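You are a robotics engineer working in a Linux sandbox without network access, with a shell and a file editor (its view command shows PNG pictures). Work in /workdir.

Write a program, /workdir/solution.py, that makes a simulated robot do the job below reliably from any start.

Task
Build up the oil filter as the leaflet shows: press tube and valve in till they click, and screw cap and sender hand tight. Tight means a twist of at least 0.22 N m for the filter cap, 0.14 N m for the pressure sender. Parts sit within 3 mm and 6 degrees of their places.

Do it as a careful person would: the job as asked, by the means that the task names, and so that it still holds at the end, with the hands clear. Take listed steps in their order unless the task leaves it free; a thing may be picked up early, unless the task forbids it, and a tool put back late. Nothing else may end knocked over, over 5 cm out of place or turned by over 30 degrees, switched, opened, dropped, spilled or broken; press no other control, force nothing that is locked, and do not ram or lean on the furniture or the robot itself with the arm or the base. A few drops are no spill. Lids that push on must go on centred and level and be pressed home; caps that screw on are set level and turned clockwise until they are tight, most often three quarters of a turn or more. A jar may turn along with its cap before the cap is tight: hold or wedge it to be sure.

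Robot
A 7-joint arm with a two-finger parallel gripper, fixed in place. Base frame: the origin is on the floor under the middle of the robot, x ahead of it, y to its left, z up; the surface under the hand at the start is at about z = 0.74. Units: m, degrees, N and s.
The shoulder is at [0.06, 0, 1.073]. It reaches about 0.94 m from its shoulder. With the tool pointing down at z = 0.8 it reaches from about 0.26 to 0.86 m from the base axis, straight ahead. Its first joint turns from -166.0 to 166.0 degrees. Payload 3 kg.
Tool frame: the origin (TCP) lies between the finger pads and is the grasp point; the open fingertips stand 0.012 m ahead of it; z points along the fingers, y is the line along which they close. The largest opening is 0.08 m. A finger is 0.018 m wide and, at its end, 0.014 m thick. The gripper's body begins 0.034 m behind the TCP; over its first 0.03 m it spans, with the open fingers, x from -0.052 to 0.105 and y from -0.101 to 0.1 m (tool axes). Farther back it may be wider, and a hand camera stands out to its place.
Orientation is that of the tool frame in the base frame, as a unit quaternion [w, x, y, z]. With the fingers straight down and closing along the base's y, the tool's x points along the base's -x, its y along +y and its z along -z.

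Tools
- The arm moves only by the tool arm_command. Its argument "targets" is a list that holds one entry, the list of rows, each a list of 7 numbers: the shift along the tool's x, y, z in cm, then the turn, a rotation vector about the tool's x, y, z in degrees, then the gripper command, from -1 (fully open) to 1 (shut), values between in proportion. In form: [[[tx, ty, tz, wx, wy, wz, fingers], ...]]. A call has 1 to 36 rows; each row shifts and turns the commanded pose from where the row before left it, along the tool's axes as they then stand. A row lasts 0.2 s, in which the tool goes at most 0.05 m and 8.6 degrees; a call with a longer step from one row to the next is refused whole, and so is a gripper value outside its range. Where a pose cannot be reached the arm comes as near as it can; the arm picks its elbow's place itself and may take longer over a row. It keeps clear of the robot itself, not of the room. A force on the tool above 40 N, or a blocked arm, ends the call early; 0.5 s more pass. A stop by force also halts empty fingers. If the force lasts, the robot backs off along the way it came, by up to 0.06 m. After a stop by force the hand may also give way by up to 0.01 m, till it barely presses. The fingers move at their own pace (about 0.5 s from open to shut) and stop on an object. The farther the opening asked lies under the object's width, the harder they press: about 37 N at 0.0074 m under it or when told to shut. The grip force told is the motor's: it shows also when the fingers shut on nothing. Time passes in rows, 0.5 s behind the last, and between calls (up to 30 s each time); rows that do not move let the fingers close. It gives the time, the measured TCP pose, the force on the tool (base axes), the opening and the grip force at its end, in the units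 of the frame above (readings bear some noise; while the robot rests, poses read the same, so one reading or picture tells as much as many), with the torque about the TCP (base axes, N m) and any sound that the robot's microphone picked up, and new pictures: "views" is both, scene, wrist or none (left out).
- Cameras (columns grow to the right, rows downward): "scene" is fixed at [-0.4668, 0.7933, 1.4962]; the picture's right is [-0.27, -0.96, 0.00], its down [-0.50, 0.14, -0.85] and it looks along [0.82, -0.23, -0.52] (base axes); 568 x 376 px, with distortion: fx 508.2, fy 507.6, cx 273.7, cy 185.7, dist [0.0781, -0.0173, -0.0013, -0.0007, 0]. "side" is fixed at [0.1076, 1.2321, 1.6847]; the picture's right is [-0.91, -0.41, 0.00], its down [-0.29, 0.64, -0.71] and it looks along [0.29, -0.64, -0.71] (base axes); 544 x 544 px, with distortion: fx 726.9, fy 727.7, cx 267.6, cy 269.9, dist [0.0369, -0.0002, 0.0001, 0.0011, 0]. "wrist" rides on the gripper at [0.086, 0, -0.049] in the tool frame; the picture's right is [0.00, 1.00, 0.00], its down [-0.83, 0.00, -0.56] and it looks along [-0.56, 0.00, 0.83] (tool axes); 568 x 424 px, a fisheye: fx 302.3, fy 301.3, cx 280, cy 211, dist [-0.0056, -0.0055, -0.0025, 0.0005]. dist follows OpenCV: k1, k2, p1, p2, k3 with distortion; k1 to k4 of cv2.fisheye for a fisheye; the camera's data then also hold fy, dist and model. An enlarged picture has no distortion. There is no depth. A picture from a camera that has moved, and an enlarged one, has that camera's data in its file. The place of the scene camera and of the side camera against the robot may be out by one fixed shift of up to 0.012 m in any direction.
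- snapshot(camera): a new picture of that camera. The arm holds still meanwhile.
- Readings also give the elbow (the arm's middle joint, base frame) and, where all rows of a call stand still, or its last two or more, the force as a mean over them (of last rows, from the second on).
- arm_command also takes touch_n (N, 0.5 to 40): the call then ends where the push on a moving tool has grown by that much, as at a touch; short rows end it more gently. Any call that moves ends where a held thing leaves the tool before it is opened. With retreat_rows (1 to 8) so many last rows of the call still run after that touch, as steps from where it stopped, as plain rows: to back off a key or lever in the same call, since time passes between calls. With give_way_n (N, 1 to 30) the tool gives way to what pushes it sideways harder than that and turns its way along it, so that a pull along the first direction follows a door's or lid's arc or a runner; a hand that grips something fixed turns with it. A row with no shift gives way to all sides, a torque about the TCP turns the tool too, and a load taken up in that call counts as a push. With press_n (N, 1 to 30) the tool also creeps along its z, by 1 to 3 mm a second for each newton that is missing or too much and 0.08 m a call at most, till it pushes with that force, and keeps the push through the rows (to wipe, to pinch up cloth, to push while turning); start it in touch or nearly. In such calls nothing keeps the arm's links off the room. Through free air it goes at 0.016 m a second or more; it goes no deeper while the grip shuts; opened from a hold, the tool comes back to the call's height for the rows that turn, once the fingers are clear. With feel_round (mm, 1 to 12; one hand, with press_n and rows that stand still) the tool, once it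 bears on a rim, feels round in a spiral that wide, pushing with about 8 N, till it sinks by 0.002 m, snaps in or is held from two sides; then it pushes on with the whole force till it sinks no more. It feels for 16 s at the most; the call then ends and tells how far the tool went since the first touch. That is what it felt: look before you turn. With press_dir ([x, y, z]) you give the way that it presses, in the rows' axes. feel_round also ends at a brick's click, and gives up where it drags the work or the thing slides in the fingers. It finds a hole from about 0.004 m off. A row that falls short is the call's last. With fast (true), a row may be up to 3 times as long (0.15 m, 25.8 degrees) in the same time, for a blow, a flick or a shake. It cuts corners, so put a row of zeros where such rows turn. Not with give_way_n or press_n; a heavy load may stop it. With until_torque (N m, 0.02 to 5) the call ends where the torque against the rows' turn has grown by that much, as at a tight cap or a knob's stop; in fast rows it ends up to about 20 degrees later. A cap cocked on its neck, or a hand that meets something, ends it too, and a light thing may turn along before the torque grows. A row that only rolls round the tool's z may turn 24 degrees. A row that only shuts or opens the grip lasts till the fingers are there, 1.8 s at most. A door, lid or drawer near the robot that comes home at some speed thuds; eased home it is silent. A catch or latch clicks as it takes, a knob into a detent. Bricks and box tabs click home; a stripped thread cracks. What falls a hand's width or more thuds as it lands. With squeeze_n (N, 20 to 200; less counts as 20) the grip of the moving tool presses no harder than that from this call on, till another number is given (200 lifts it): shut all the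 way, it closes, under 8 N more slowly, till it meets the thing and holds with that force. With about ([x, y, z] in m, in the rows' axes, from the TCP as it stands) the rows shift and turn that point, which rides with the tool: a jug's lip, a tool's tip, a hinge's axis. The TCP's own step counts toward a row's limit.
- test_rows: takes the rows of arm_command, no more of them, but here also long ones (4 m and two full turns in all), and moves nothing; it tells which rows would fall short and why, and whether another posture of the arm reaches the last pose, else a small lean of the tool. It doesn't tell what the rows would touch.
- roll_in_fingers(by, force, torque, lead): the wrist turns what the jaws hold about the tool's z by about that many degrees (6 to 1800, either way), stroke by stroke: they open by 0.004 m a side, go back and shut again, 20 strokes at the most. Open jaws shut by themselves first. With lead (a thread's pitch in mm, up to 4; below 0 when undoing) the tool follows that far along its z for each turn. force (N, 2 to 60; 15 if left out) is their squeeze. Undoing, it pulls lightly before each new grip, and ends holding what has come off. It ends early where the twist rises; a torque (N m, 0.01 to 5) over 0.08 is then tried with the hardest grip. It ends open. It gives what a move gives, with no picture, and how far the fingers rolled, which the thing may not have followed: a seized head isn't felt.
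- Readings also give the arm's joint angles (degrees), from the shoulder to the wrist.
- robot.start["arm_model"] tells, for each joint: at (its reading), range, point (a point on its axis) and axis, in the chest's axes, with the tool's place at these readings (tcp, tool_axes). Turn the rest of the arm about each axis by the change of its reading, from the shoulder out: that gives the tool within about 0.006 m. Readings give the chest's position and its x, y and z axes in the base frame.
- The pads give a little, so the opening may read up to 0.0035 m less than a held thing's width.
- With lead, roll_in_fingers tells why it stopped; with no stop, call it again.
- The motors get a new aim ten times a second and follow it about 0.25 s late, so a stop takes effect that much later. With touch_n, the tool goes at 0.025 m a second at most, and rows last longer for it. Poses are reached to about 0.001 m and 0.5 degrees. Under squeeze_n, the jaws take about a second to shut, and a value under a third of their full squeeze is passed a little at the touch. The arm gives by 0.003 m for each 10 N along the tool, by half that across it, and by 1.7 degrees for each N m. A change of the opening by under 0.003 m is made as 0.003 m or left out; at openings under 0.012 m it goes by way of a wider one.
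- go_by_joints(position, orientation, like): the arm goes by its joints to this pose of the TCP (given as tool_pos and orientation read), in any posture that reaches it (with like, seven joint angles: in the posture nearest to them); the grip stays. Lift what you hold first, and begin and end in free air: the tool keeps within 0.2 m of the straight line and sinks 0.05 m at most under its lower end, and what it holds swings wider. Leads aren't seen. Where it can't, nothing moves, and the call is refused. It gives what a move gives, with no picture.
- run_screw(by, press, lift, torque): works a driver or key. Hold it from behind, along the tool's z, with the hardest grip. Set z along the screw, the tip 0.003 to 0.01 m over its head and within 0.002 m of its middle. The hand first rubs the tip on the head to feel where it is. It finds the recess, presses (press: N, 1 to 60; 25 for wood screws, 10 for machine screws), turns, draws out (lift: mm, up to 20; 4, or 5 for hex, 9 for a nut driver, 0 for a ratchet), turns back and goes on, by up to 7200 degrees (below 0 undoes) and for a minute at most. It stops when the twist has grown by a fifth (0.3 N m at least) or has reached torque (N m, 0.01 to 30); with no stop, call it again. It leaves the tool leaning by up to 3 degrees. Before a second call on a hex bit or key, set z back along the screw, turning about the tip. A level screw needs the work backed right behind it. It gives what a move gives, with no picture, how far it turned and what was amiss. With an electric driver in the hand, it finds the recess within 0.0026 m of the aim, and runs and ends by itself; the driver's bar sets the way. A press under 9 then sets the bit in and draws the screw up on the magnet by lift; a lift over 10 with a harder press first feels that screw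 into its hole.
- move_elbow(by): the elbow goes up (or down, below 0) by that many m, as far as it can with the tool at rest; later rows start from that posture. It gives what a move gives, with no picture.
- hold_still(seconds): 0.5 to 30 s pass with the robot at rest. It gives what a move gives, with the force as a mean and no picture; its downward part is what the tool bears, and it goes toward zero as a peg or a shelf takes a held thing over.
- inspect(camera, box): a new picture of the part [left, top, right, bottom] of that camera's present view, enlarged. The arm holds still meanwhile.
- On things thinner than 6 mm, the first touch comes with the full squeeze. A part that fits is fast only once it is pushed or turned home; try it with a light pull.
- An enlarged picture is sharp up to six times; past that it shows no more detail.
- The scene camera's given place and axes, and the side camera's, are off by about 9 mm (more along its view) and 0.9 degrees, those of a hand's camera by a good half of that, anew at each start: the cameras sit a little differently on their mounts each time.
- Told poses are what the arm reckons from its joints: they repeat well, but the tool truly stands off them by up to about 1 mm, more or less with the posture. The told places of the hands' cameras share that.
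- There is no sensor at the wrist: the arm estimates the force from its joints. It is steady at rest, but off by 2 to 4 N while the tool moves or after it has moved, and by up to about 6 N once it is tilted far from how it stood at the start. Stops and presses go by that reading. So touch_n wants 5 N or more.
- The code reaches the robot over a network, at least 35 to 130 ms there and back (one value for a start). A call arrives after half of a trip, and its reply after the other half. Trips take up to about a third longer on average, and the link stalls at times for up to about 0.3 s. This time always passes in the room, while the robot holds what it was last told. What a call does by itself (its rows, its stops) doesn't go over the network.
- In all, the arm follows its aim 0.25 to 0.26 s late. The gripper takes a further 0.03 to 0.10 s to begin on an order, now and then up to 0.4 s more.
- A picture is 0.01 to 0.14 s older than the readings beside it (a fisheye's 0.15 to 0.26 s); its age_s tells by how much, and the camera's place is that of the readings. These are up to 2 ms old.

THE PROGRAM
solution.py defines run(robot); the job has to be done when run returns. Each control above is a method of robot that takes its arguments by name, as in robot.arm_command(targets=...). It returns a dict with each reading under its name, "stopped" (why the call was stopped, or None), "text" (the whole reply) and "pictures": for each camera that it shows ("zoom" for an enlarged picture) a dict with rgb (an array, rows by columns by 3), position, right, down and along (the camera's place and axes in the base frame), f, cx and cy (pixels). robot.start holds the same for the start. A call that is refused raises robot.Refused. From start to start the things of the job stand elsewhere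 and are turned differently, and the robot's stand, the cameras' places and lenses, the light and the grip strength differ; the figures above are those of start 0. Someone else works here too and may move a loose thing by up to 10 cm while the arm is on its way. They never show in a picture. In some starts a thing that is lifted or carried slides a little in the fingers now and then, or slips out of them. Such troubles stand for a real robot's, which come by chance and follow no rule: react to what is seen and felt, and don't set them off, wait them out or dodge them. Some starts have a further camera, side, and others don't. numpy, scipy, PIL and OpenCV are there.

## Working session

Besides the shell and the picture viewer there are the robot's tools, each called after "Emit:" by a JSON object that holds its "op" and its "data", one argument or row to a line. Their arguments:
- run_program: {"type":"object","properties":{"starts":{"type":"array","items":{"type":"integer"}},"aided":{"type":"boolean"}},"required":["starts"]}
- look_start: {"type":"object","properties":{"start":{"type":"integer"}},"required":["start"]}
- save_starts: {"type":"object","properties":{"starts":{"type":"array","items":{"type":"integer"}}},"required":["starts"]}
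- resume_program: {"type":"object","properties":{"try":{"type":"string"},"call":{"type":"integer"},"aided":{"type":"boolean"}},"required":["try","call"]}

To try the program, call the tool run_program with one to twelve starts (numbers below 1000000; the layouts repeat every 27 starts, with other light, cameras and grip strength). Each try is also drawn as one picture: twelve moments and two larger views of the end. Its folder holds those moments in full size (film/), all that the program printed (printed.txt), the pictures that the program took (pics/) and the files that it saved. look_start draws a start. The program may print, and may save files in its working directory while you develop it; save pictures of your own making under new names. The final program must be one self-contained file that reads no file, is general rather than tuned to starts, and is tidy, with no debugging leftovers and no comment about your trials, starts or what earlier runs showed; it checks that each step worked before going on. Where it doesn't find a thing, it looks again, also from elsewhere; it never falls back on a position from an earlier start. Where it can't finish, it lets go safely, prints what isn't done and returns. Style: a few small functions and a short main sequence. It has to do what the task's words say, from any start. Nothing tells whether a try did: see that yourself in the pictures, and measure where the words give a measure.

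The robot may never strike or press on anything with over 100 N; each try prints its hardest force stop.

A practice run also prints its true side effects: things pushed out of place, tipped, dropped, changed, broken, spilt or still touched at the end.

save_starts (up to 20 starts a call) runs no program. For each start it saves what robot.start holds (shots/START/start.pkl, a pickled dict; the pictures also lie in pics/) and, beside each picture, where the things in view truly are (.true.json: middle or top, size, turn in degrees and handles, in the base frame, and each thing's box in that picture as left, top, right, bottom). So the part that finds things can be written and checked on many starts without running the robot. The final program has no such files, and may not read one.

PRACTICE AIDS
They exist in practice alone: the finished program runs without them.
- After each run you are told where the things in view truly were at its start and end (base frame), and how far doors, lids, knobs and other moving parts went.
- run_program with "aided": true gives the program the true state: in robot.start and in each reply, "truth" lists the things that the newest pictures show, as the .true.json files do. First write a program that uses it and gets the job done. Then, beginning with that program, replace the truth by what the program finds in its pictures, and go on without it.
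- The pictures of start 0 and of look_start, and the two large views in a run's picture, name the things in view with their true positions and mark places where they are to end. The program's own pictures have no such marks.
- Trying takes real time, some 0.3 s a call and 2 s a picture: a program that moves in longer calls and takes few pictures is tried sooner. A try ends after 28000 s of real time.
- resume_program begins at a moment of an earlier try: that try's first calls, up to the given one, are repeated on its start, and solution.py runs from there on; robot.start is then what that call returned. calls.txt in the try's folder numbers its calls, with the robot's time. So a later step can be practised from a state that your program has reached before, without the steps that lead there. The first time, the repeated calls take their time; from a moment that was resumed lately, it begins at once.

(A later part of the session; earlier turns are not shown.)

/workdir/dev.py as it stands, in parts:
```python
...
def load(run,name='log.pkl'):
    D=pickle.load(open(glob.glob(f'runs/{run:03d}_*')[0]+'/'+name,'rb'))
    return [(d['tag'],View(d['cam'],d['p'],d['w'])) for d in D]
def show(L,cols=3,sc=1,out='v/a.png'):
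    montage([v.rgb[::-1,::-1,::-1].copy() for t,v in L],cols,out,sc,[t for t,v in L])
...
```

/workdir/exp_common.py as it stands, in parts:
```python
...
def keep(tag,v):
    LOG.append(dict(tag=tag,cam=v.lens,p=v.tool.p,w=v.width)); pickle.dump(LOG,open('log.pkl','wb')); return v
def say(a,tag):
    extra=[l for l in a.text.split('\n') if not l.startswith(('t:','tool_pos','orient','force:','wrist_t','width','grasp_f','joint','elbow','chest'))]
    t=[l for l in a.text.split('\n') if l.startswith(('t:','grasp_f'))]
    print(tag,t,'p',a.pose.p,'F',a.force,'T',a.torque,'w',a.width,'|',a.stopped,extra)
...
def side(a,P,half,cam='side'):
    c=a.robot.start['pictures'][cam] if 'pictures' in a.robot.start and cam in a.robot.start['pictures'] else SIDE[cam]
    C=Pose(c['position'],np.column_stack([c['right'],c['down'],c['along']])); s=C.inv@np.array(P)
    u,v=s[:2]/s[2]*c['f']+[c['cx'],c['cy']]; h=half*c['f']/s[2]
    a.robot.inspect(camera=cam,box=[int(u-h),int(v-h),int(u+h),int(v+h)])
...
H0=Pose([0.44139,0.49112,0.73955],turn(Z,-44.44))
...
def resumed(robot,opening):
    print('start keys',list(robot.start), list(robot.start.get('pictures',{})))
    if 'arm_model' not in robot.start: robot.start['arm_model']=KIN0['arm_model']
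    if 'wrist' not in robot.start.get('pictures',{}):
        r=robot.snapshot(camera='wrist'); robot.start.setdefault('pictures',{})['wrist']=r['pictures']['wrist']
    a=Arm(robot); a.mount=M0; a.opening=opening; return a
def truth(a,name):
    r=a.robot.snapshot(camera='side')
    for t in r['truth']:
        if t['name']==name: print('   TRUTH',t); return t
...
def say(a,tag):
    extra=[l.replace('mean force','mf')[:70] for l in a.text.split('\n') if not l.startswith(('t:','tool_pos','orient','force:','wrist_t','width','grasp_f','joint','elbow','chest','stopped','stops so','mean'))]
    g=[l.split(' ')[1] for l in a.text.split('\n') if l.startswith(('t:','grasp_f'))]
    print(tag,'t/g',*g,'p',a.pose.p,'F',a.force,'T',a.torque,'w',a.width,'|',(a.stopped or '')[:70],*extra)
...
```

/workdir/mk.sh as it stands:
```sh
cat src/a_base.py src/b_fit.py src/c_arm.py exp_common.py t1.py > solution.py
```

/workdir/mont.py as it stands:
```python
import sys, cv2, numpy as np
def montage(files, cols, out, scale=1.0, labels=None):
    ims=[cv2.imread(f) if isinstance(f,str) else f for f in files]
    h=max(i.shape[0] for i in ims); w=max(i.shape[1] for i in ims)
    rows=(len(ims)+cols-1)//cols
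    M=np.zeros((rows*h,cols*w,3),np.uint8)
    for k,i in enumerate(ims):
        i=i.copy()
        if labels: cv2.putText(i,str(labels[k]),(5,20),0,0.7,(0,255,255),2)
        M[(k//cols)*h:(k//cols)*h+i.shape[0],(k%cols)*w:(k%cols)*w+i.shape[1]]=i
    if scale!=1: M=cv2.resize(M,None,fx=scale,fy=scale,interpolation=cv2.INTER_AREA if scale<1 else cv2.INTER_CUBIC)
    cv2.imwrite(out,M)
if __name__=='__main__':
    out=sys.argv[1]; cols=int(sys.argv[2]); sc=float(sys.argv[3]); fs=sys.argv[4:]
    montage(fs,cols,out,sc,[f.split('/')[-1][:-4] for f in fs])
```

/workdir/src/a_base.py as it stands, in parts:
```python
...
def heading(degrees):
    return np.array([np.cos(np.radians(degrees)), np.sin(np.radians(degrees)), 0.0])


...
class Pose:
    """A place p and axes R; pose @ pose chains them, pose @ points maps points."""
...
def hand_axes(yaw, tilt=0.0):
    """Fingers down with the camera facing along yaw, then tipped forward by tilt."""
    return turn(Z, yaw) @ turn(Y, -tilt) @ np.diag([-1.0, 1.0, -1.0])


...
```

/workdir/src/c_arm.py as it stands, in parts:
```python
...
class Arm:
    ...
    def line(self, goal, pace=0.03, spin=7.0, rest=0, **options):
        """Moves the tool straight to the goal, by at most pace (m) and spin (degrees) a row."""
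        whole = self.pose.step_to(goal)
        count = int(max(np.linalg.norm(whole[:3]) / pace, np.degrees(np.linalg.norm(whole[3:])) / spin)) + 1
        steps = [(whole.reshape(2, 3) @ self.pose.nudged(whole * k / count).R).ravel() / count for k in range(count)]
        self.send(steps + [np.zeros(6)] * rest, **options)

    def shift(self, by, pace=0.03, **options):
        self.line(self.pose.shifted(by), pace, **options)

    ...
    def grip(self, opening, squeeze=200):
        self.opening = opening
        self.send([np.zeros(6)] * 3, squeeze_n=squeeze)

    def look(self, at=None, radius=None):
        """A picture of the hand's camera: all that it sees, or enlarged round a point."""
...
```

View /workdir/v/a.png

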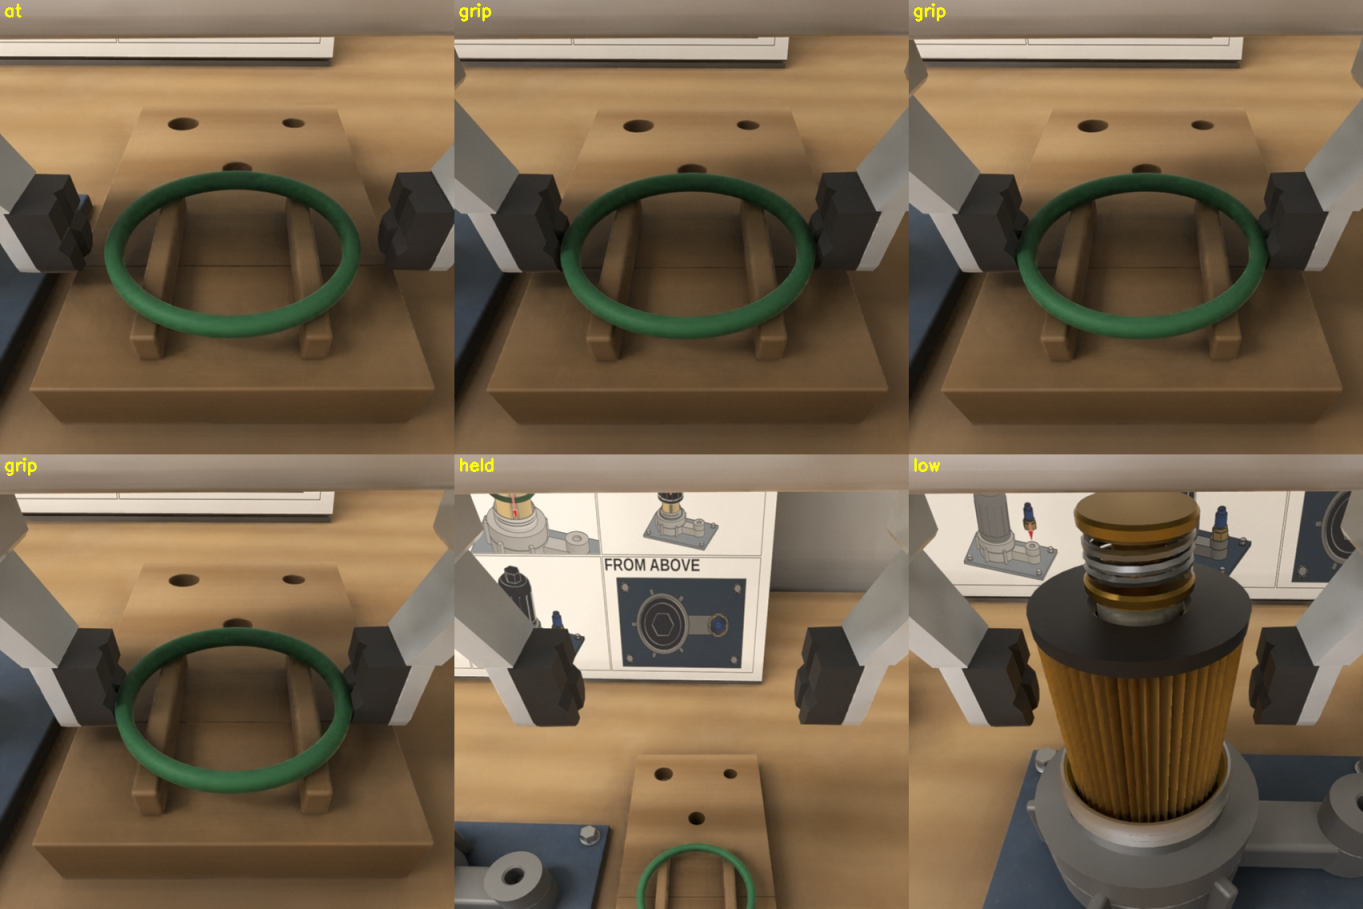

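```bash
cd /workdir && cat > t1.py <<'EOF'
def run(robot):
    a=resumed(robot,0.04); say(a,'start')
    R=hand_axes(47)
    G=np.array([0.565,0.363,0.766])
    a.grip(0.08); a.line(Pose(G+0.12*Z,R))
    for dz,w in ((0.0035,0.060),(0.0035,0.057),(0.0035,0.054),(0.0035,0.05)):
        a.grip(0.075)
        a.line(Pose(G+dz*Z,R),0.015); say(a,'at')
        a.grip(w,20); say(a,'grip %g'%w); keep('grip',a.look(a.pose.p-0.004*Z,0.05))
        a.shift(0.01*Z,0.003); say(a,'lift1'); keep('lift1',a.look(a.pose.p-0.004*Z,0.05))
        a.shift(0.03*Z,0.01); say(a,'lift'); keep('held',a.look(a.pose.p-0.004*Z,0.05)); t=truth(a,'sealing ring')
        if t is None or t['centre'][2]>0.78: break
    a.line(Pose(G+0.14*Z,R)); a.line(Pose(H0.p+0.14*Z,R)); a.line(Pose(H0.p+0.083*Z,R),0.006); say(a,'low'); keep('low',a.look(a.pose.p-0.007*Z,0.05)); truth(a,'sealing ring')
    a.grip(0.07); say(a,'open'); keep('open',a.look(a.pose.p-0.03*Z,0.05))
    a.shift(0.06*Z,0.015); keep('up',a.look(H0.p+0.05*Z,0.06)); truth(a,'sealing ring')
EOF
sh mk.sh
```

```text
(no output)
```

Emit:
{"op": "resume_program", "data": {
  "try": "012_start0",
  "call": 89,
  "aided": true
}}

```text
start 0: the program ran to its end; ended at 167 s after 49 calls; force stops 0; side effects: none; picture: runs/014_start0/film.png
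truly, at the start (base frame, m): filter element middle [0.585, 0.54, 0.771], turned 90.0 degrees; sealing ring middle [0.565, 0.363, 0.766], turned -43.0 degrees; centre tube middle [0.615, 0.452, 0.783], turned -43.0 degrees; bypass valve middle [0.365, 0.392, 0.751], turned -59.0 degrees; filter cap middle [0.366, 0.674, 0.773], turned -95.0 degrees; pressure sender middle [0.635, 0.239, 0.751], turned -2.0 degrees; slim relay middle [0.159, 0.716, 0.763], turned -45.0 degrees; cube relay middle [0.122, 0.753, 0.763], turned -45.0 degrees; cube relay middle [0.199, 0.756, 0.763], turned -45.0 degrees
truly, at the end (base frame, m): filter element middle [0.442, 0.491, 0.807], turned 89.0 degrees; sealing ring middle [0.566, 0.364, 0.766], turned -43.0 degrees; centre tube middle [0.442, 0.491, 0.803], turned -42.0 degrees; bypass valve middle [0.442, 0.491, 0.842], turned -59.0 degrees; filter cap middle [0.366, 0.674, 0.773], turned -95.0 degrees; pressure sender middle [0.635, 0.239, 0.751], turned -2.0 degrees; parts board middle [0.592, 0.392, 0.752], turned -43.0 degrees; leaflet middle [0.685, 0.706, 0.873], turned -45.0 degrees; cube relay middle [0.199, 0.756, 0.763], turned -45.0 degrees; slim relay middle [0.159, 0.716, 0.763], turned -45.0 degrees; fuse puller middle [0.238, 0.795, 0.765], turned -45.0 degrees; relay carrier middle [0.18, 0.774, 0.748], turned -45.0 degrees; slim relay middle [0.162, 0.793, 0.763], turned -45.0 degrees; cube relay middle [0.122, 0.753, 0.763], turned -45.0 degrees; cube relay middle [0.202, 0.832, 0.763], turned -45.0 degrees
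3 -0.06] w 0.0599 | 
lift1 t/g 132.5 0.9 p [0.5651 0.3639 0.7793] F [ 1.7 -0.9 -0.9] T [ 0.05  0.14 -0.08] w 0.0599 | 
lift t/g 133.9 0.1 p [0.5647 0.364  0.8092] F [ 1.5  0.9 -1.4] T [-0.14  0.12 -0.14] w 0.0597 | 
   TRUTH {'name': 'sealing ring', 'centre': [0.565, 0.363, 0.766], 'size': [0.064, 0.064, 0.004], 'yaw': -43.0, 'tilt': 0, 'foot_top_z': [0.764, 0.768]}
at t/g 136.6 0.2 p [0.5653 0.3629 0.7696] F [ 0.7  0.2 -0.2] T [-0.03  0.06 -0.05] w 0.0748 | 
grip 0.057 t/g 138.1 1.2 p [0.5652 0.3626 0.7695] F [ 0.6  0.1 -0.1] T [-0.02  0.05 -0.06] w 0.057 | 
lift1 t/g 139.6 0.4 p [0.5652 0.3626 0.7797] F [ 0.7 -0.3 -1.4] T [ 0.06 -0.02 -0.23] w 0.057 | 
lift t/g 141.0 0.1 p [0.5654 0.3622 0.8097] F [ 2.2 -0.5 -1.4] T [-0.04  0.13  0.01] w 0.0567 | 
   TRUTH {'name': 'sealing ring', 'centre': [0.565, 0.363, 0.766], 'size': [0.064, 0.064, 0.004], 'yaw': -43.0, 'tilt': 0, 'foot_top_z': [0.764, 0.768]}
at t/g 143.8 0.0 p [0.5644 0.3627 0.7691] F [ 1.5 -1.3 -0.4] T [ 0.07  0.2  -0.13] w 0.0748 | 
grip 0.054 t/g 146.4 0.2 p [0.5644 0.3627 0.7691] F [ 1.7 -1.2 -0.3] T [ 0.06  0.21 -0.13] w 0.0524 | 
lift1 t/g 147.8 0.7 p [0.5646 0.3633 0.7794] F [ 2.8 -1.5 -0.8] T [ 0.07  0.2  -0.16] w 0.0524 | 
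lift t/g 149.3 0.0 p [0.5644 0.3631 0.8091] F [ 1.4 -1.1 -0.4] T [-0.01  0.08 -0.08] w 0.0521 | 
   TRUTH {'name': 'sealing ring', 'centre': [0.565, 0.364, 0.766], 'size': [0.064, 0.064, 0.004], 'yaw': -43.0, 'tilt': 0, 'foot_top_z': [0.764, 0.768]}
at t/g 151.9 0.1 p [0.5648 0.3634 0.7693] F [ 1.3  1.2 -0.6] T [-0.15  0.17 -0.04] w 0.0753 | 
grip 0.05 t/g 154.7 1.9 p [0.5649 0.363  0.769 ] F [ 2.   1.  -1.2] T [-0.14  0.28 -0.09] w 0.0508 | 
lift1 t/g 156.7 0.1 p [0.5652 0.3629 0.7807] F [1.3 1.2 0.9] T [-0.28  0.29 -0.1 ] w 0.0483 | 
lift t/g 158.1 0.0 p [0.5647 0.3624 0.8097] F [ 3.3  1.4 -1.6] T [-0.15  0.24 -0.21] w 0.0483 | 
   TRUTH {'name': 'sealing ring', 'centre': [0.566, 0.364, 0.766], 'size': [0.064, 0.064, 0.004], 'yaw': -43.0, 'tilt': 0, 'foot_top_z': [0.764, 0.768]}
low t/g 163.9 0.0 p [0.4414 0.4915 0.8225] F [ 1.7 -0.2  0.5] T [-0.09  0.15 -0.13] w 0.0483 | 
   TRUTH {'name': 'sealing ring', 'centre': [0.566, 0.364, 0.766], 'size': [0.064, 0.064, 0.004], 'yaw': -43.0, 'tilt': 0, 'foot_top_z': [0.764, 0.768]}
open t/g 165.4 0.1 p [0.4417 0.4916 0.823 ] F [ 1.9 -0.2  0.6] T [-0.05  0.19 -0.14] w 0.0702 | 
   TRUTH {'name': 'sealing ring', 'centre': [0.566, 0.364, 0.766], 'size': [0.064, 0.064, 0.004], 'yaw': -43.0, 'tilt': 0, 'foot_top_z': [0.764, 0.768]}
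```

```bash
cd /workdir && python -c "
exec(open('dev.py').read())
L=load(14); show(L[:12],3,0.7)
"
```

```text
(no output)
```

View /workdir/v/a.png

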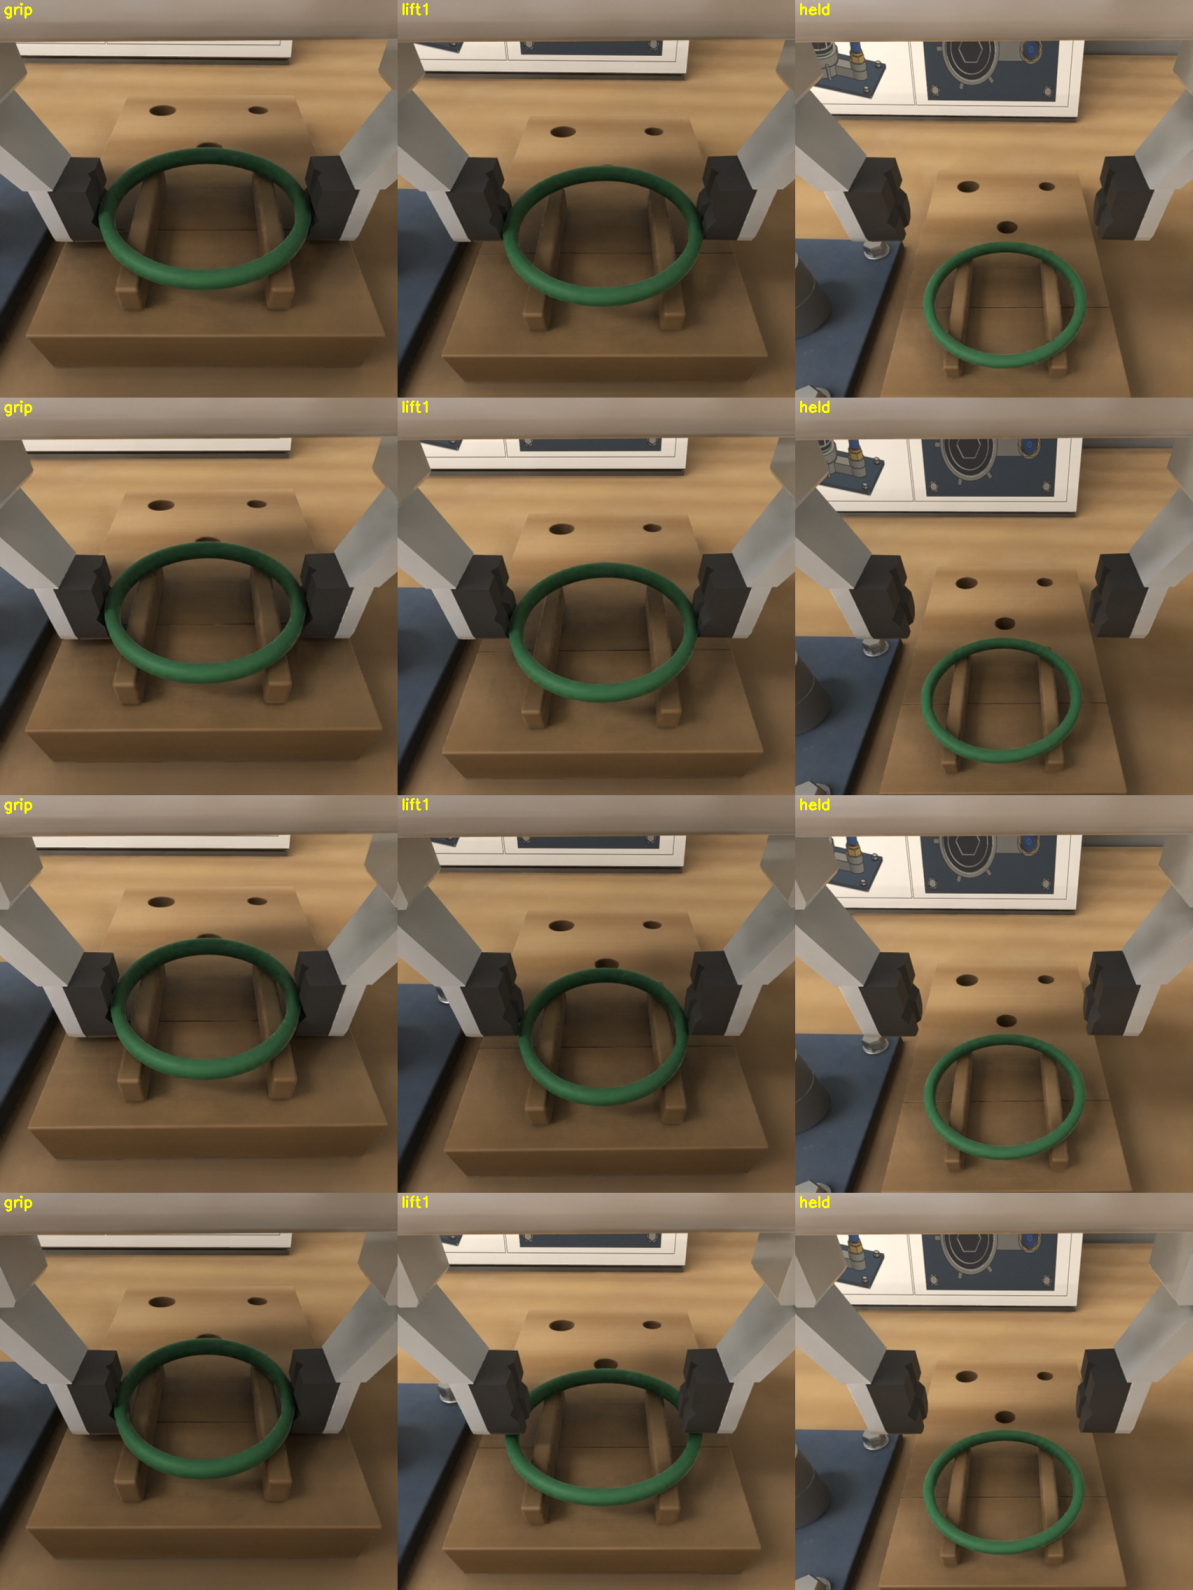

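```bash
cd /workdir && cat > t1.py <<'EOF'
def run(robot):
    a=resumed(robot,0.04); say(a,'start')
    R=hand_axes(-43)
    C=np.array([0.565,0.363,0.766]); d=heading(47); G=C-0.030*d+0.008*Z
    a.grip(0.018); a.line(Pose(G+0.12*Z,R))
    a.line(Pose(G,R),0.015); say(a,'at'); keep('at',a.look(C,0.055))
    a.grip(0,20); say(a,'grip'); keep('grip',a.look(C,0.055))
    a.shift(0.01*Z,0.003); say(a,'lift1'); keep('lift1',a.look(C+0.01*Z,0.055))
    a.shift(0.11*Z,0.01); say(a,'lift'); keep('held',a.look(C+0.12*Z,0.055)); t=truth(a,'sealing ring')
    T=H0.p-0.030*d+np.array([0.0003,0.0002,0])
    a.line(Pose(T+0.15*Z,R)); a.line(Pose(T+0.113*Z,R),0.006); say(a,'low'); keep('low',a.look(H0.p+0.1*Z,0.055)); truth(a,'sealing ring')
    a.grip(0.008); say(a,'open'); keep('open',a.look(H0.p+0.07*Z,0.07)); truth(a,'sealing ring')
    a.shift(0.06*Z,0.015); keep('up',a.look(H0.p+0.05*Z,0.06)); truth(a,'sealing ring')
    side(a,H0.p+0.05*Z,0.08)
EOF
sh mk.sh
```

```text
(no output)
```

Emit:
{"op": "resume_program", "data": {
  "try": "012_start0",
  "call": 89,
  "aided": true
}}

```text
start 0: the program ran to its end; ended at 143 s after 23 calls; force stops 0; side effects: filter seal is still touched; filter seal does not stay where it was left; picture: runs/015_start0/film.png
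truly, at the start (base frame, m): filter element middle [0.585, 0.54, 0.771], turned 90.0 degrees; sealing ring middle [0.565, 0.363, 0.766], turned -43.0 degrees; centre tube middle [0.615, 0.452, 0.783], turned -43.0 degrees; bypass valve middle [0.365, 0.392, 0.751], turned -59.0 degrees; filter cap middle [0.366, 0.674, 0.773], turned -95.0 degrees; pressure sender middle [0.635, 0.239, 0.751], turned -2.0 degrees; slim relay middle [0.159, 0.716, 0.763], turned -45.0 degrees; cube relay middle [0.122, 0.753, 0.763], turned -45.0 degrees; cube relay middle [0.199, 0.756, 0.763], turned -45.0 degrees
truly, at the end (base frame, m): filter element middle [0.442, 0.491, 0.807], turned 89.0 degrees; sealing ring middle [0.443, 0.493, 0.906], turned -43.0 degrees; centre tube middle [0.442, 0.491, 0.803], turned -42.0 degrees; bypass valve middle [0.442, 0.491, 0.842], turned -59.0 degrees; filter cap middle [0.366, 0.674, 0.773], turned -95.0 degrees; pressure sender middle [0.635, 0.239, 0.751], turned -2.0 degrees; parts board middle [0.592, 0.392, 0.752], turned -43.0 degrees; leaflet middle [0.685, 0.706, 0.873], turned -45.0 degrees; slim relay middle [0.159, 0.716, 0.763], turned -45.0 degrees; cube relay middle [0.199, 0.756, 0.763], turned -45.0 degrees; fuse puller middle [0.238, 0.795, 0.765], turned -45.0 degrees; relay carrier middle [0.18, 0.774, 0.748], turned -45.0 degrees; cube relay middle [0.122, 0.753, 0.763], turned -45.0 degrees; slim relay middle [0.162, 0.793, 0.763], turned -45.0 degrees; cube relay middle [0.202, 0.832, 0.763], turned -45.0 degrees
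start keys ['stopped', 'text', 't', 'tool_pos', 'orientation', 'force', 'wrist_torque', 'width', 'grasp_force', 'joint angles', 'elbow', 'chest position', 'chest axes', 'taken', 'truth', 'pictures', 'arm_model'] ['side']
start t/g p [0.4414 0.4914 0.8825] F [ 1.5 -1.2  0.1] T [ 0.08  0.2  -0.06] w 0.0397 |  taken
at t/g 129.8 0.0 p [0.5451 0.3405 0.7731] F [ 1.7 -0.4 -0.2] T [ 0.06  0.19 -0.1 ] w 0.0178 | 
grip t/g 131.6 20.3 p [0.5444 0.3401 0.7738] F [ 1.6  0.  -0.8] T [-0.03  0.14 -0.13] w 0.0043 | 
lift1 t/g 133.1 19.8 p [0.5445 0.3407 0.7833] F [ 1.9 -0.5 -0.9] T [-0.04  0.21 -0.1 ] w 0.0043 | 
lift t/g 135.9 20.8 p [0.5436 0.3407 0.8931] F [ 0.6 -0.3  0.1] T [-0.03  0.01 -0.16] w 0.0043 | 
   TRUTH {'name': 'sealing ring', 'centre': [0.564, 0.362, 0.887], 'size': [0.064, 0.064, 0.004], 'yaw': -43.0, 'tilt': 2, 'foot_top_z': [0.884, 0.89]}
low t/g 139.7 20.7 p [0.4209 0.4698 0.8527] F [ 1.  -0.5  0.8] T [ 0.06 -0.05 -0.12] w 0.0043 | 
   TRUTH {'name': 'sealing ring', 'centre': [0.441, 0.491, 0.846], 'size': [0.064, 0.064, 0.004], 'yaw': -43.0, 'tilt': 2, 'foot_top_z': [0.843, 0.85]}
open t/g 141.0 0.1 p [0.4209 0.4697 0.8527] F [ 0.6 -0.9  0.3] T [ 0.12 -0.06 -0.23] w 0.0084 | 
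   TRUTH {'name': 'sealing ring', 'centre': [0.442, 0.492, 0.846], 'size': [0.064, 0.064, 0.004], 'yaw': -43.0, 'tilt': 1, 'foot_top_z': [0.843, 0.848]}
   TRUTH {'name': 'sealing ring', 'centre': [0.443, 0.493, 0.906], 'size': [0.064, 0.064, 0.004], 'yaw': -43.0, 'tilt': 1, 'foot_top_z': [0.903, 0.909]}
```

```bash
cd /workdir && python -c "
exec(open('dev.py').read())
L=load(15); show(L[:12],4,0.7)
"
```

```text
(no output)
```

View /workdir/v/a.png

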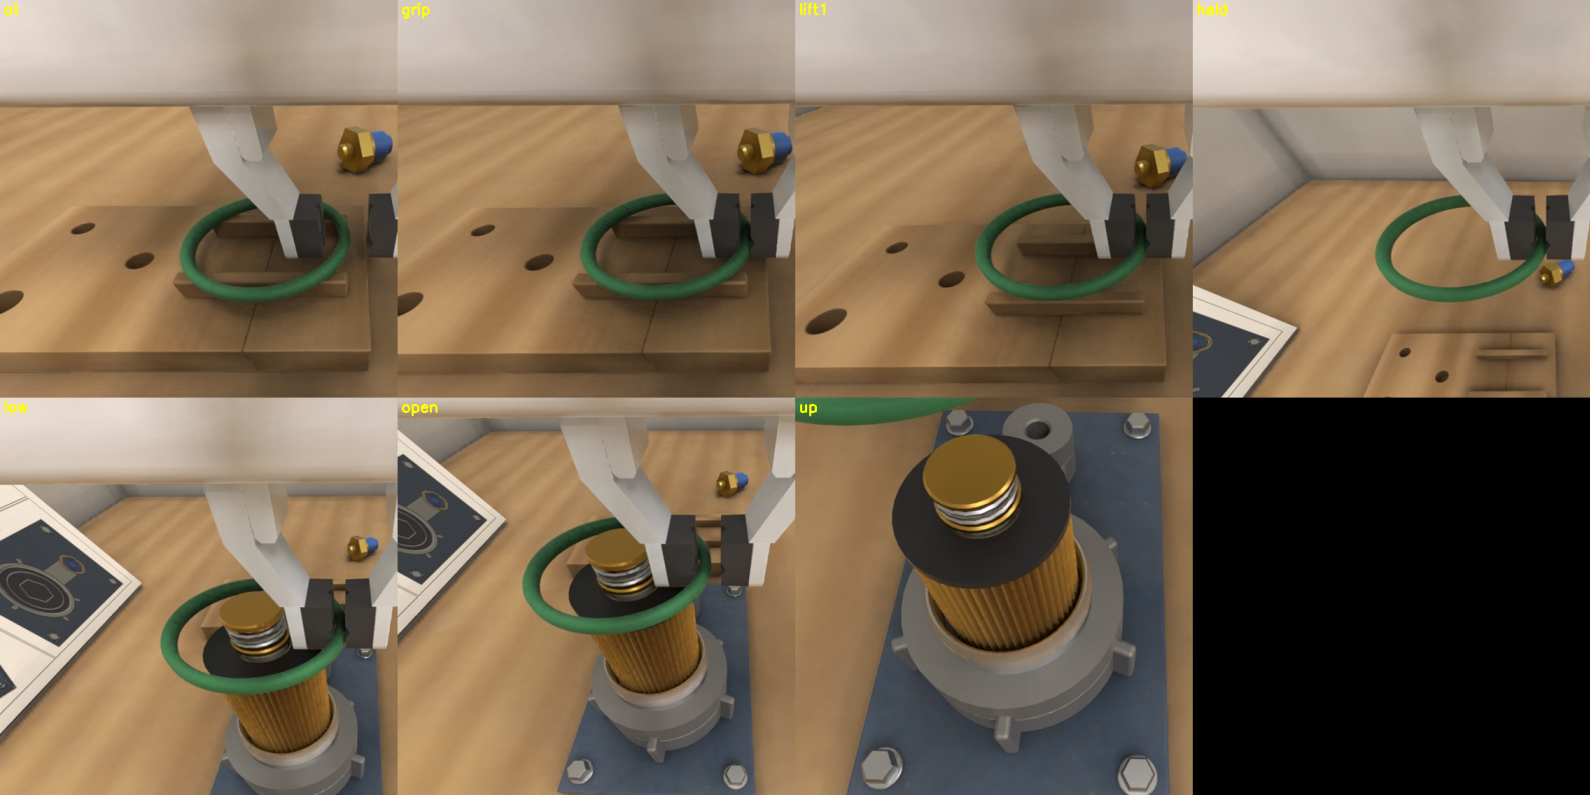

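```bash
cd /workdir && python -c "
exec(open('dev.py').read())
L=load(15)
ims=[]
for i,box in ((0,(330,230,568,420)),(4,(330,220,568,410)),(5,(280,130,518,320))):
    im=L[i][1].rgb[::-1,::-1,::-1][box[1]:box[3],box[0]:box[2]]
    im=(255*(im/255.)**0.6).astype(np.uint8)
    ims.append(cv2.resize(im,None,fx=2.6,fy=2.6,interpolation=cv2.INTER_CUBIC))
montage(ims,3,'v/a.png')
"
```

```text
(no output)
```

View /workdir/v/a.png

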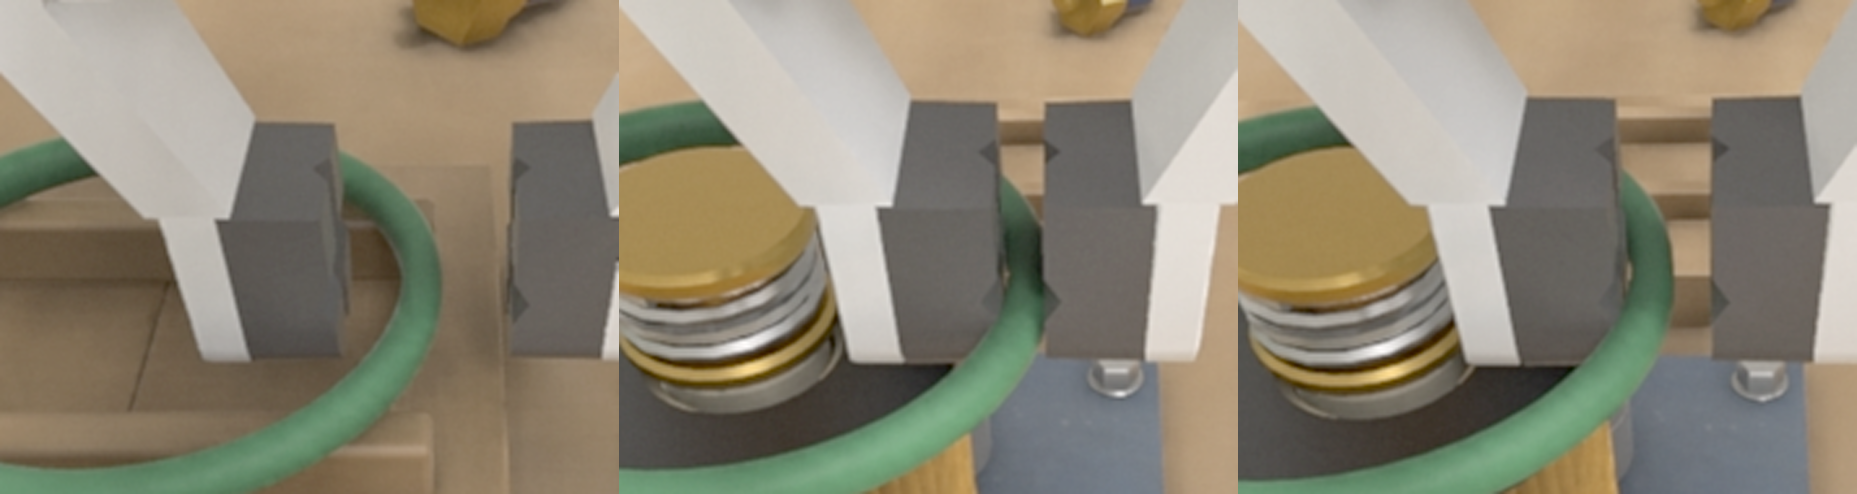

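```bash
cd /workdir && cat > t1.py <<'EOF'
def run(robot):
    a=resumed(robot,0.04); say(a,'start')
    R=hand_axes(-43)
    C=np.array([0.565,0.363,0.766]); d=heading(47)
    a.grip(0.018); a.line(Pose(C+0.12*Z,R))
    for dz,w in ((0.0105,0.0045),(0.008,0.0045),(0.004,0.0045),(0.0105,0),(0.004,0),(0.006,0),(0.008,0)):
        print('----',dz,w)
        G=C-0.030*d+dz*Z
        a.grip(0.018);a.line(Pose(G+0.02*Z,R),0.02); a.line(Pose(G,R),0.01)
        a.grip(w,20); say(a,'grip')
        a.shift(0.006*Z,0.003); t=truth(a,'sealing ring')
        a.grip(0.010); say(a,'open')
        a.shift(0.02*Z,0.01); t=truth(a,'sealing ring')
        if t['centre'][2]>0.77:
            keep('stuck',a.look(a.pose.p,0.03))
            a.grip(0.03); t=truth(a,'sealing ring')
            a.robot.hold_still(seconds=10); t=truth(a,'sealing ring')
            if t['centre'][2]>0.77: break
        C=np.array(t['centre'])
EOF
sh mk.sh
```

```text
(no output)
```

Emit:
{"op": "resume_program", "data": {
  "try": "012_start0",
  "call": 89,
  "aided": true
}}

```text
start 0: the program ran to its end; ended at 202 s after 71 calls; force stops 0; side effects: none; picture: runs/016_start0/film.png
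truly, at the start (base frame, m): filter element middle [0.585, 0.54, 0.771], turned 90.0 degrees; sealing ring middle [0.565, 0.363, 0.766], turned -43.0 degrees; centre tube middle [0.615, 0.452, 0.783], turned -43.0 degrees; bypass valve middle [0.365, 0.392, 0.751], turned -59.0 degrees; filter cap middle [0.366, 0.674, 0.773], turned -95.0 degrees; pressure sender middle [0.635, 0.239, 0.751], turned -2.0 degrees; slim relay middle [0.159, 0.716, 0.763], turned -45.0 degrees; cube relay middle [0.122, 0.753, 0.763], turned -45.0 degrees; cube relay middle [0.199, 0.756, 0.763], turned -45.0 degrees
truly, at the end (base frame, m): filter element middle [0.442, 0.491, 0.807], turned 89.0 degrees; sealing ring middle [0.567, 0.364, 0.766], turned -52.0 degrees; bypass valve middle [0.442, 0.491, 0.842], turned -59.0 degrees; filter cap middle [0.366, 0.674, 0.773], turned -95.0 degrees; pressure sender middle [0.635, 0.239, 0.751], turned -2.0 degrees; parts board middle [0.592, 0.392, 0.752], turned -43.0 degrees; leaflet middle [0.685, 0.706, 0.873], turned -45.0 degrees
7694] F [1.9 0.2 0.8] T [-0.1   0.16 -0.04] w 0.0067 | 
   TRUTH {'name': 'sealing ring', 'centre': [0.568, 0.368, 0.766], 'size': [0.064, 0.064, 0.004], 'yaw': -48.0, 'tilt': 0, 'foot_top_z': [0.764, 0.768]}
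open t/g 166.0 0.1 p [0.548  0.347  0.7758] F [1.  0.2 0.3] T [ 0.03  0.01 -0.08] w 0.0105 | 
   TRUTH {'name': 'sealing ring', 'centre': [0.568, 0.368, 0.766], 'size': [0.064, 0.064, 0.004], 'yaw': -48.0, 'tilt': 0, 'foot_top_z': [0.764, 0.768]}
---- 0.0105 0
grip t/g 172.1 19.6 p [0.5473 0.3458 0.7771] F [ 0.3  0.5 -1.2] T [-0.11  0.   -0.12] w 0.0043 | 
   TRUTH {'name': 'sealing ring', 'centre': [0.568, 0.367, 0.773], 'size': [0.064, 0.064, 0.004], 'yaw': -48.0, 'tilt': 0, 'foot_top_z': [0.77, 0.775]}
open t/g 174.6 0.1 p [0.5473 0.3461 0.7833] F [ 0.3  1.  -0.8] T [-0.24 -0.07 -0.25] w 0.0105 | 
   TRUTH {'name': 'sealing ring', 'centre': [0.568, 0.367, 0.766], 'size': [0.064, 0.064, 0.004], 'yaw': -48.0, 'tilt': 0, 'foot_top_z': [0.764, 0.768]}
---- 0.004 0
grip t/g 180.8 18.9 p [0.5468 0.3449 0.769 ] F [2.3 0.8 1. ] T [-0.11  0.13 -0.08] w 0.0043 | 
   TRUTH {'name': 'sealing ring', 'centre': [0.567, 0.366, 0.772], 'size': [0.064, 0.064, 0.004], 'yaw': -48.0, 'tilt': 0, 'foot_top_z': [0.77, 0.775]}
open t/g 183.4 0.1 p [0.5468 0.345  0.7753] F [ 2.5  0.  -0.1] T [-0.05  0.3  -0.29] w 0.0103 | 
   TRUTH {'name': 'sealing ring', 'centre': [0.567, 0.366, 0.766], 'size': [0.064, 0.064, 0.004], 'yaw': -48.0, 'tilt': 0, 'foot_top_z': [0.764, 0.768]}
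---- 0.006 0
grip t/g 189.4 18.9 p [0.5468 0.3437 0.7719] F [ 2.6 -0.3 -0.6] T [-0.08  0.21 -0.03] w 0.0046 | 
   TRUTH {'name': 'sealing ring', 'centre': [0.567, 0.365, 0.772], 'size': [0.064, 0.064, 0.004], 'yaw': -50.0, 'tilt': 0, 'foot_top_z': [0.77, 0.775]}
open t/g 192.0 0.0 p [0.5467 0.3436 0.7778] F [ 3.3 -0.4 -1.4] T [-0.04  0.24 -0.16] w 0.0092 | 
   TRUTH {'name': 'sealing ring', 'centre': [0.567, 0.365, 0.766], 'size': [0.064, 0.064, 0.004], 'yaw': -50.0, 'tilt': 0, 'foot_top_z': [0.764, 0.768]}
---- 0.008 0
grip t/g 198.3 18.9 p [0.5468 0.3423 0.7742] F [2.3 0.8 1.5] T [-0.17  0.18 -0.14] w 0.0043 | 
   TRUTH {'name': 'sealing ring', 'centre': [0.567, 0.363, 0.773], 'size': [0.064, 0.064, 0.004], 'yaw': -52.0, 'tilt': 0, 'foot_top_z': [0.77, 0.775]}
open t/g 200.7 0.0 p [0.5469 0.3421 0.7805] F [2.8 0.9 0.9] T [-0.12  0.21 -0.22] w 0.0103 | 
   TRUTH {'name': 'sealing ring', 'centre': [0.567, 0.364, 0.766], 'size': [0.064, 0.064, 0.004], 'yaw': -52.0, 'tilt': 0, 'foot_top_z': [0.764, 0.768]}
```

```bash
cd /workdir && cut -c1-170 runs/016*/printed.txt | sed "s/'name': 'sealing ring', //; s/'size': .0.064, 0.064, 0.004., //"
```

```text
start keys ['stopped', 'text', 't', 'tool_pos', 'orientation', 'force', 'wrist_torque', 'width', 'grasp_force', 'joint angles', 'elbow', 'chest position', 'chest axes', '
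start t/g p [0.4414 0.4914 0.8825] F [ 1.5 -1.2  0.1] T [ 0.08  0.2  -0.06] w 0.0397 |  taken
---- 0.0105 0.0045
grip t/g 133.2 1.1 p [0.5443 0.3412 0.7769] F [ 1.3 -0.3 -0.3] T [-0.08  0.13 -0.04] w 0.0049 | 
   TRUTH {'centre': [0.565, 0.363, 0.772], 'yaw': -43.0, 'tilt': 0, 'foot_top_z': [0.77, 0.775]}
open t/g 135.8 0.0 p [0.5442 0.342  0.7832] F [ 1.6  0.1 -1.9] T [-0.1   0.16 -0.1 ] w 0.0097 | 
   TRUTH {'centre': [0.566, 0.364, 0.792], 'yaw': -43.0, 'tilt': 0, 'foot_top_z': [0.79, 0.794]}
   TRUTH {'centre': [0.57, 0.37, 0.766], 'yaw': -48.0, 'tilt': 0, 'foot_top_z': [0.764, 0.768]}
   TRUTH {'centre': [0.57, 0.37, 0.766], 'yaw': -48.0, 'tilt': 0, 'foot_top_z': [0.764, 0.768]}
---- 0.008 0.0045
grip t/g 154.4 3.1 p [0.5492 0.348  0.7737] F [ 1.4  0.3 -0.2] T [-0.04  0.11 -0.03] w 0.0051 | 
   TRUTH {'centre': [0.569, 0.369, 0.773], 'yaw': -48.0, 'tilt': 1, 'foot_top_z': [0.77, 0.776]}
open t/g 157.0 0.0 p [0.5491 0.348  0.7799] F [ 1.9  0.2 -1. ] T [-0.09  0.15 -0.05] w 0.0103 | 
   TRUTH {'centre': [0.569, 0.369, 0.766], 'yaw': -48.0, 'tilt': 0, 'foot_top_z': [0.764, 0.768]}
---- 0.004 0.0045
grip t/g 163.5 0.0 p [0.5482 0.3469 0.7694] F [1.9 0.2 0.8] T [-0.1   0.16 -0.04] w 0.0067 | 
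   TRUTH {'centre': [0.568, 0.368, 0.766], 'yaw': -48.0, 'tilt': 0, 'foot_top_z': [0.764, 0.768]}
open t/g 166.0 0.1 p [0.548  0.347  0.7758] F [1.  0.2 0.3] T [ 0.03  0.01 -0.08] w 0.0105 | 
   TRUTH {'centre': [0.568, 0.368, 0.766], 'yaw': -48.0, 'tilt': 0, 'foot_top_z': [0.764, 0.768]}
---- 0.0105 0
grip t/g 172.1 19.6 p [0.5473 0.3458 0.7771] F [ 0.3  0.5 -1.2] T [-0.11  0.   -0.12] w 0.0043 | 
   TRUTH {'centre': [0.568, 0.367, 0.773], 'yaw': -48.0, 'tilt': 0, 'foot_top_z': [0.77, 0.775]}
open t/g 174.6 0.1 p [0.5473 0.3461 0.7833] F [ 0.3  1.  -0.8] T [-0.24 -0.07 -0.25] w 0.0105 | 
   TRUTH {'centre': [0.568, 0.367, 0.766], 'yaw': -48.0, 'tilt': 0, 'foot_top_z': [0.764, 0.768]}
---- 0.004 0
grip t/g 180.8 18.9 p [0.5468 0.3449 0.769 ] F [2.3 0.8 1. ] T [-0.11  0.13 -0.08] w 0.0043 | 
   TRUTH {'centre': [0.567, 0.366, 0.772], 'yaw': -48.0, 'tilt': 0, 'foot_top_z': [0.77, 0.775]}
open t/g 183.4 0.1 p [0.5468 0.345  0.7753] F [ 2.5  0.  -0.1] T [-0.05  0.3  -0.29] w 0.0103 | 
   TRUTH {'centre': [0.567, 0.366, 0.766], 'yaw': -48.0, 'tilt': 0, 'foot_top_z': [0.764, 0.768]}
---- 0.006 0
grip t/g 189.4 18.9 p [0.5468 0.3437 0.7719] F [ 2.6 -0.3 -0.6] T [-0.08  0.21 -0.03] w 0.0046 | 
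   TRUTH {'centre': [0.567, 0.365, 0.772], 'yaw': -50.0, 'tilt': 0, 'foot_top_z': [0.77, 0.775]}
open t/g 192.0 0.0 p [0.5467 0.3436 0.7778] F [ 3.3 -0.4 -1.4] T [-0.04  0.24 -0.16] w 0.0092 | 
   TRUTH {'centre': [0.567, 0.365, 0.766], 'yaw': -50.0, 'tilt': 0, 'foot_top_z': [0.764, 0.768]}
---- 0.008 0
grip t/g 198.3 18.9 p [0.5468 0.3423 0.7742] F [2.3 0.8 1.5] T [-0.17  0.18 -0.14] w 0.0043 | 
   TRUTH {'centre': [0.567, 0.363, 0.773], 'yaw': -52.0, 'tilt': 0, 'foot_top_z': [0.77, 0.775]}
open t/g 200.7 0.0 p [0.5469 0.3421 0.7805] F [2.8 0.9 0.9] T [-0.12  0.21 -0.22] w 0.0103 | 
   TRUTH {'centre': [0.567, 0.364, 0.766], 'yaw': -52.0, 'tilt': 0, 'foot_top_z': [0.764, 0.768]}
```

```bash
cd /workdir && cat > t1.py <<'EOF'
def ring(a):
    r=a.robot.snapshot(camera='side')
    for t in r['truth']:
        if t['name']=='sealing ring': return np.array(t['centre']),t['yaw']
def run(robot):
    a=resumed(robot,0.04)
    C0=np.array([0.565,0.363,0.766])
    a.grip(0.018); a.line(Pose(C0+0.12*Z,hand_axes(-43))); C,y=C0,-43
    for dl,tilt in ((7,0),(0,0),(0,0),(3,0),(-3,0),(0,0),(6,0),(-6,0),(10,0),(-10,0),(0,0),(0,20),(0,20),(0,30),(0,30),(0,0)):
        R=hand_axes(y+dl,tilt); d=heading(y+dl+90)
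        dz=0.009 if not tilt else 0.012*np.cos(np.radians(tilt))+0.009*np.sin(np.radians(tilt))-0.004
        G=C-0.030*d+dz*Z-heading(y+dl)*(0.012*np.sin(np.radians(tilt))-0.009*np.cos(np.radians(tilt)))*(tilt>0)*0.6
        a.grip(0.018);a.line(Pose(G+0.015*Z,R),0.02); a.line(Pose(G,R),0.01)
        a.grip(0,20); w=a.width
        a.shift(0.004*Z+(C0-C)*[1,1,0],0.003)
        a.grip(0.010)
        a.shift(0.008*Z,0.01); C,y2=ring(a)
        print('delta',dl,'tilt',tilt,'ring yaw',y,'w',w,'after',C,'STUCK' if C[2]>0.769 else '')
        if C[2]>0.769:
            a.shift(-0.008*Z,0.01)
            for o in (0.02,0.035):
                a.grip(o); C,y2=ring(a); print('   open',o,C)
                if C[2]<0.7675: break
            a.shift(0.02*Z,0.01); C,y2=ring(a)
            if C[2]>0.769: break
        y=y2
EOF
sh mk.sh
```

```text
(no output)
```

Emit:
{"op": "resume_program", "data": {
  "try": "012_start0",
  "call": 89,
  "aided": true
}}

```text
start 0: the program ran to its end; ended at 267 s after 138 calls; force stops 0; side effects: none; picture: runs/017_start0/film.png
truly, at the start (base frame, m): filter element middle [0.585, 0.54, 0.771], turned 90.0 degrees; sealing ring middle [0.565, 0.363, 0.766], turned -43.0 degrees; centre tube middle [0.615, 0.452, 0.783], turned -43.0 degrees; bypass valve middle [0.365, 0.392, 0.751], turned -59.0 degrees; filter cap middle [0.366, 0.674, 0.773], turned -95.0 degrees; pressure sender middle [0.635, 0.239, 0.751], turned -2.0 degrees; slim relay middle [0.159, 0.716, 0.763], turned -45.0 degrees; cube relay middle [0.122, 0.753, 0.763], turned -45.0 degrees; cube relay middle [0.199, 0.756, 0.763], turned -45.0 degrees
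truly, at the end (base frame, m): filter element middle [0.442, 0.491, 0.807], turned 89.0 degrees; sealing ring middle [0.565, 0.362, 0.766], turned -83.0 degrees; bypass valve middle [0.442, 0.491, 0.842], turned -59.0 degrees; filter cap middle [0.366, 0.674, 0.773], turned -95.0 degrees; parts board middle [0.597, 0.399, 0.752], turned -46.0 degrees; leaflet middle [0.685, 0.706, 0.873], turned -45.0 degrees
start keys ['stopped', 'text', 't', 'tool_pos', 'orientation', 'force', 'wrist_torque', 'width', 'grasp_force', 'joint angles', 'elbow', 'chest position', 'chest axes', 'taken', 'truth', 'pictures', 'arm_model'] ['side']
delta 7 tilt 0 ring yaw -43 w 0.0043 after [0.565 0.362 0.766] 
delta 0 tilt 0 ring yaw -43.0 w 0.0043 after [0.565 0.362 0.766] 
delta 0 tilt 0 ring yaw -45.0 w 0.0041 after [0.566 0.364 0.766] 
delta 3 tilt 0 ring yaw -46.0 w 0.0043 after [0.565 0.362 0.766] 
delta -3 tilt 0 ring yaw -46.0 w 0.0043 after [0.565 0.362 0.766] 
delta 0 tilt 0 ring yaw -47.0 w 0.0043 after [0.564 0.362 0.766] 
delta 6 tilt 0 ring yaw -48.0 w 0.0043 after [0.565 0.363 0.766] 
delta -6 tilt 0 ring yaw -49.0 w 0.0043 after [0.565 0.362 0.766] 
delta 10 tilt 0 ring yaw -49.0 w 0.0043 after [0.564 0.363 0.766] 
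delta -10 tilt 0 ring yaw -49.0 w 0.0043 after [0.564 0.362 0.766] 
delta 0 tilt 0 ring yaw -50.0 w 0.0043 after [0.567 0.364 0.779] STUCK
   open 0.02 [0.571 0.368 0.771]
   open 0.035 [0.576 0.372 0.771]
delta 0 tilt 20 ring yaw -54.0 w 0.0038 after [0.568 0.358 0.766] 
delta 0 tilt 20 ring yaw -63.0 w 0.0032 after [0.566 0.36  0.766] 
delta 0 tilt 30 ring yaw -70.0 w 0.0035 after [0.565 0.361 0.766] 
delta 0 tilt 30 ring yaw -73.0 w 0.0038 after [0.566 0.361 0.766] 
delta 0 tilt 0 ring yaw -76.0 w 0.0043 after [0.565 0.362 0.766]
```

```bash
cd /workdir && tail -n 16 runs/015_start0/calls.txt | cut -c1-150; cat > t1.py <<'EOF'
def ring(a):
    r=a.robot.snapshot(camera='side')
    for t in r['truth']:
        if t['name']=='sealing ring': print(r.get('t'),t['centre'],t['tilt'],t['yaw']); return np.array(t['centre']),t['yaw']
def run(robot):
    a=resumed(robot,0.008)
    for k in range(8):
        a.robot.hold_still(seconds=2); C,y=ring(a)
        if C[2]<0.84: break
    keep('open',a.look(H0.p+0.07*Z,0.07))
    a.shift(0.06*Z,0.015); keep('up',a.look(H0.p+0.05*Z,0.06)); ring(a)
EOF
sh mk.sh
```

```text
97 133.1 s arm_command
98 133.1 s inspect
99 135.9 s arm_command
100 135.9 s inspect
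101 136.0 s snapshot
102 137.8 s arm_command
103 139.7 s arm_command
104 139.8 s inspect
105 139.8 s snapshot
106 141.0 s arm_command
107 141.1 s inspect
108 141.1 s snapshot
109 142.7 s arm_command
110 142.7 s inspect
111 142.8 s snapshot
112 142.9 s inspect
```

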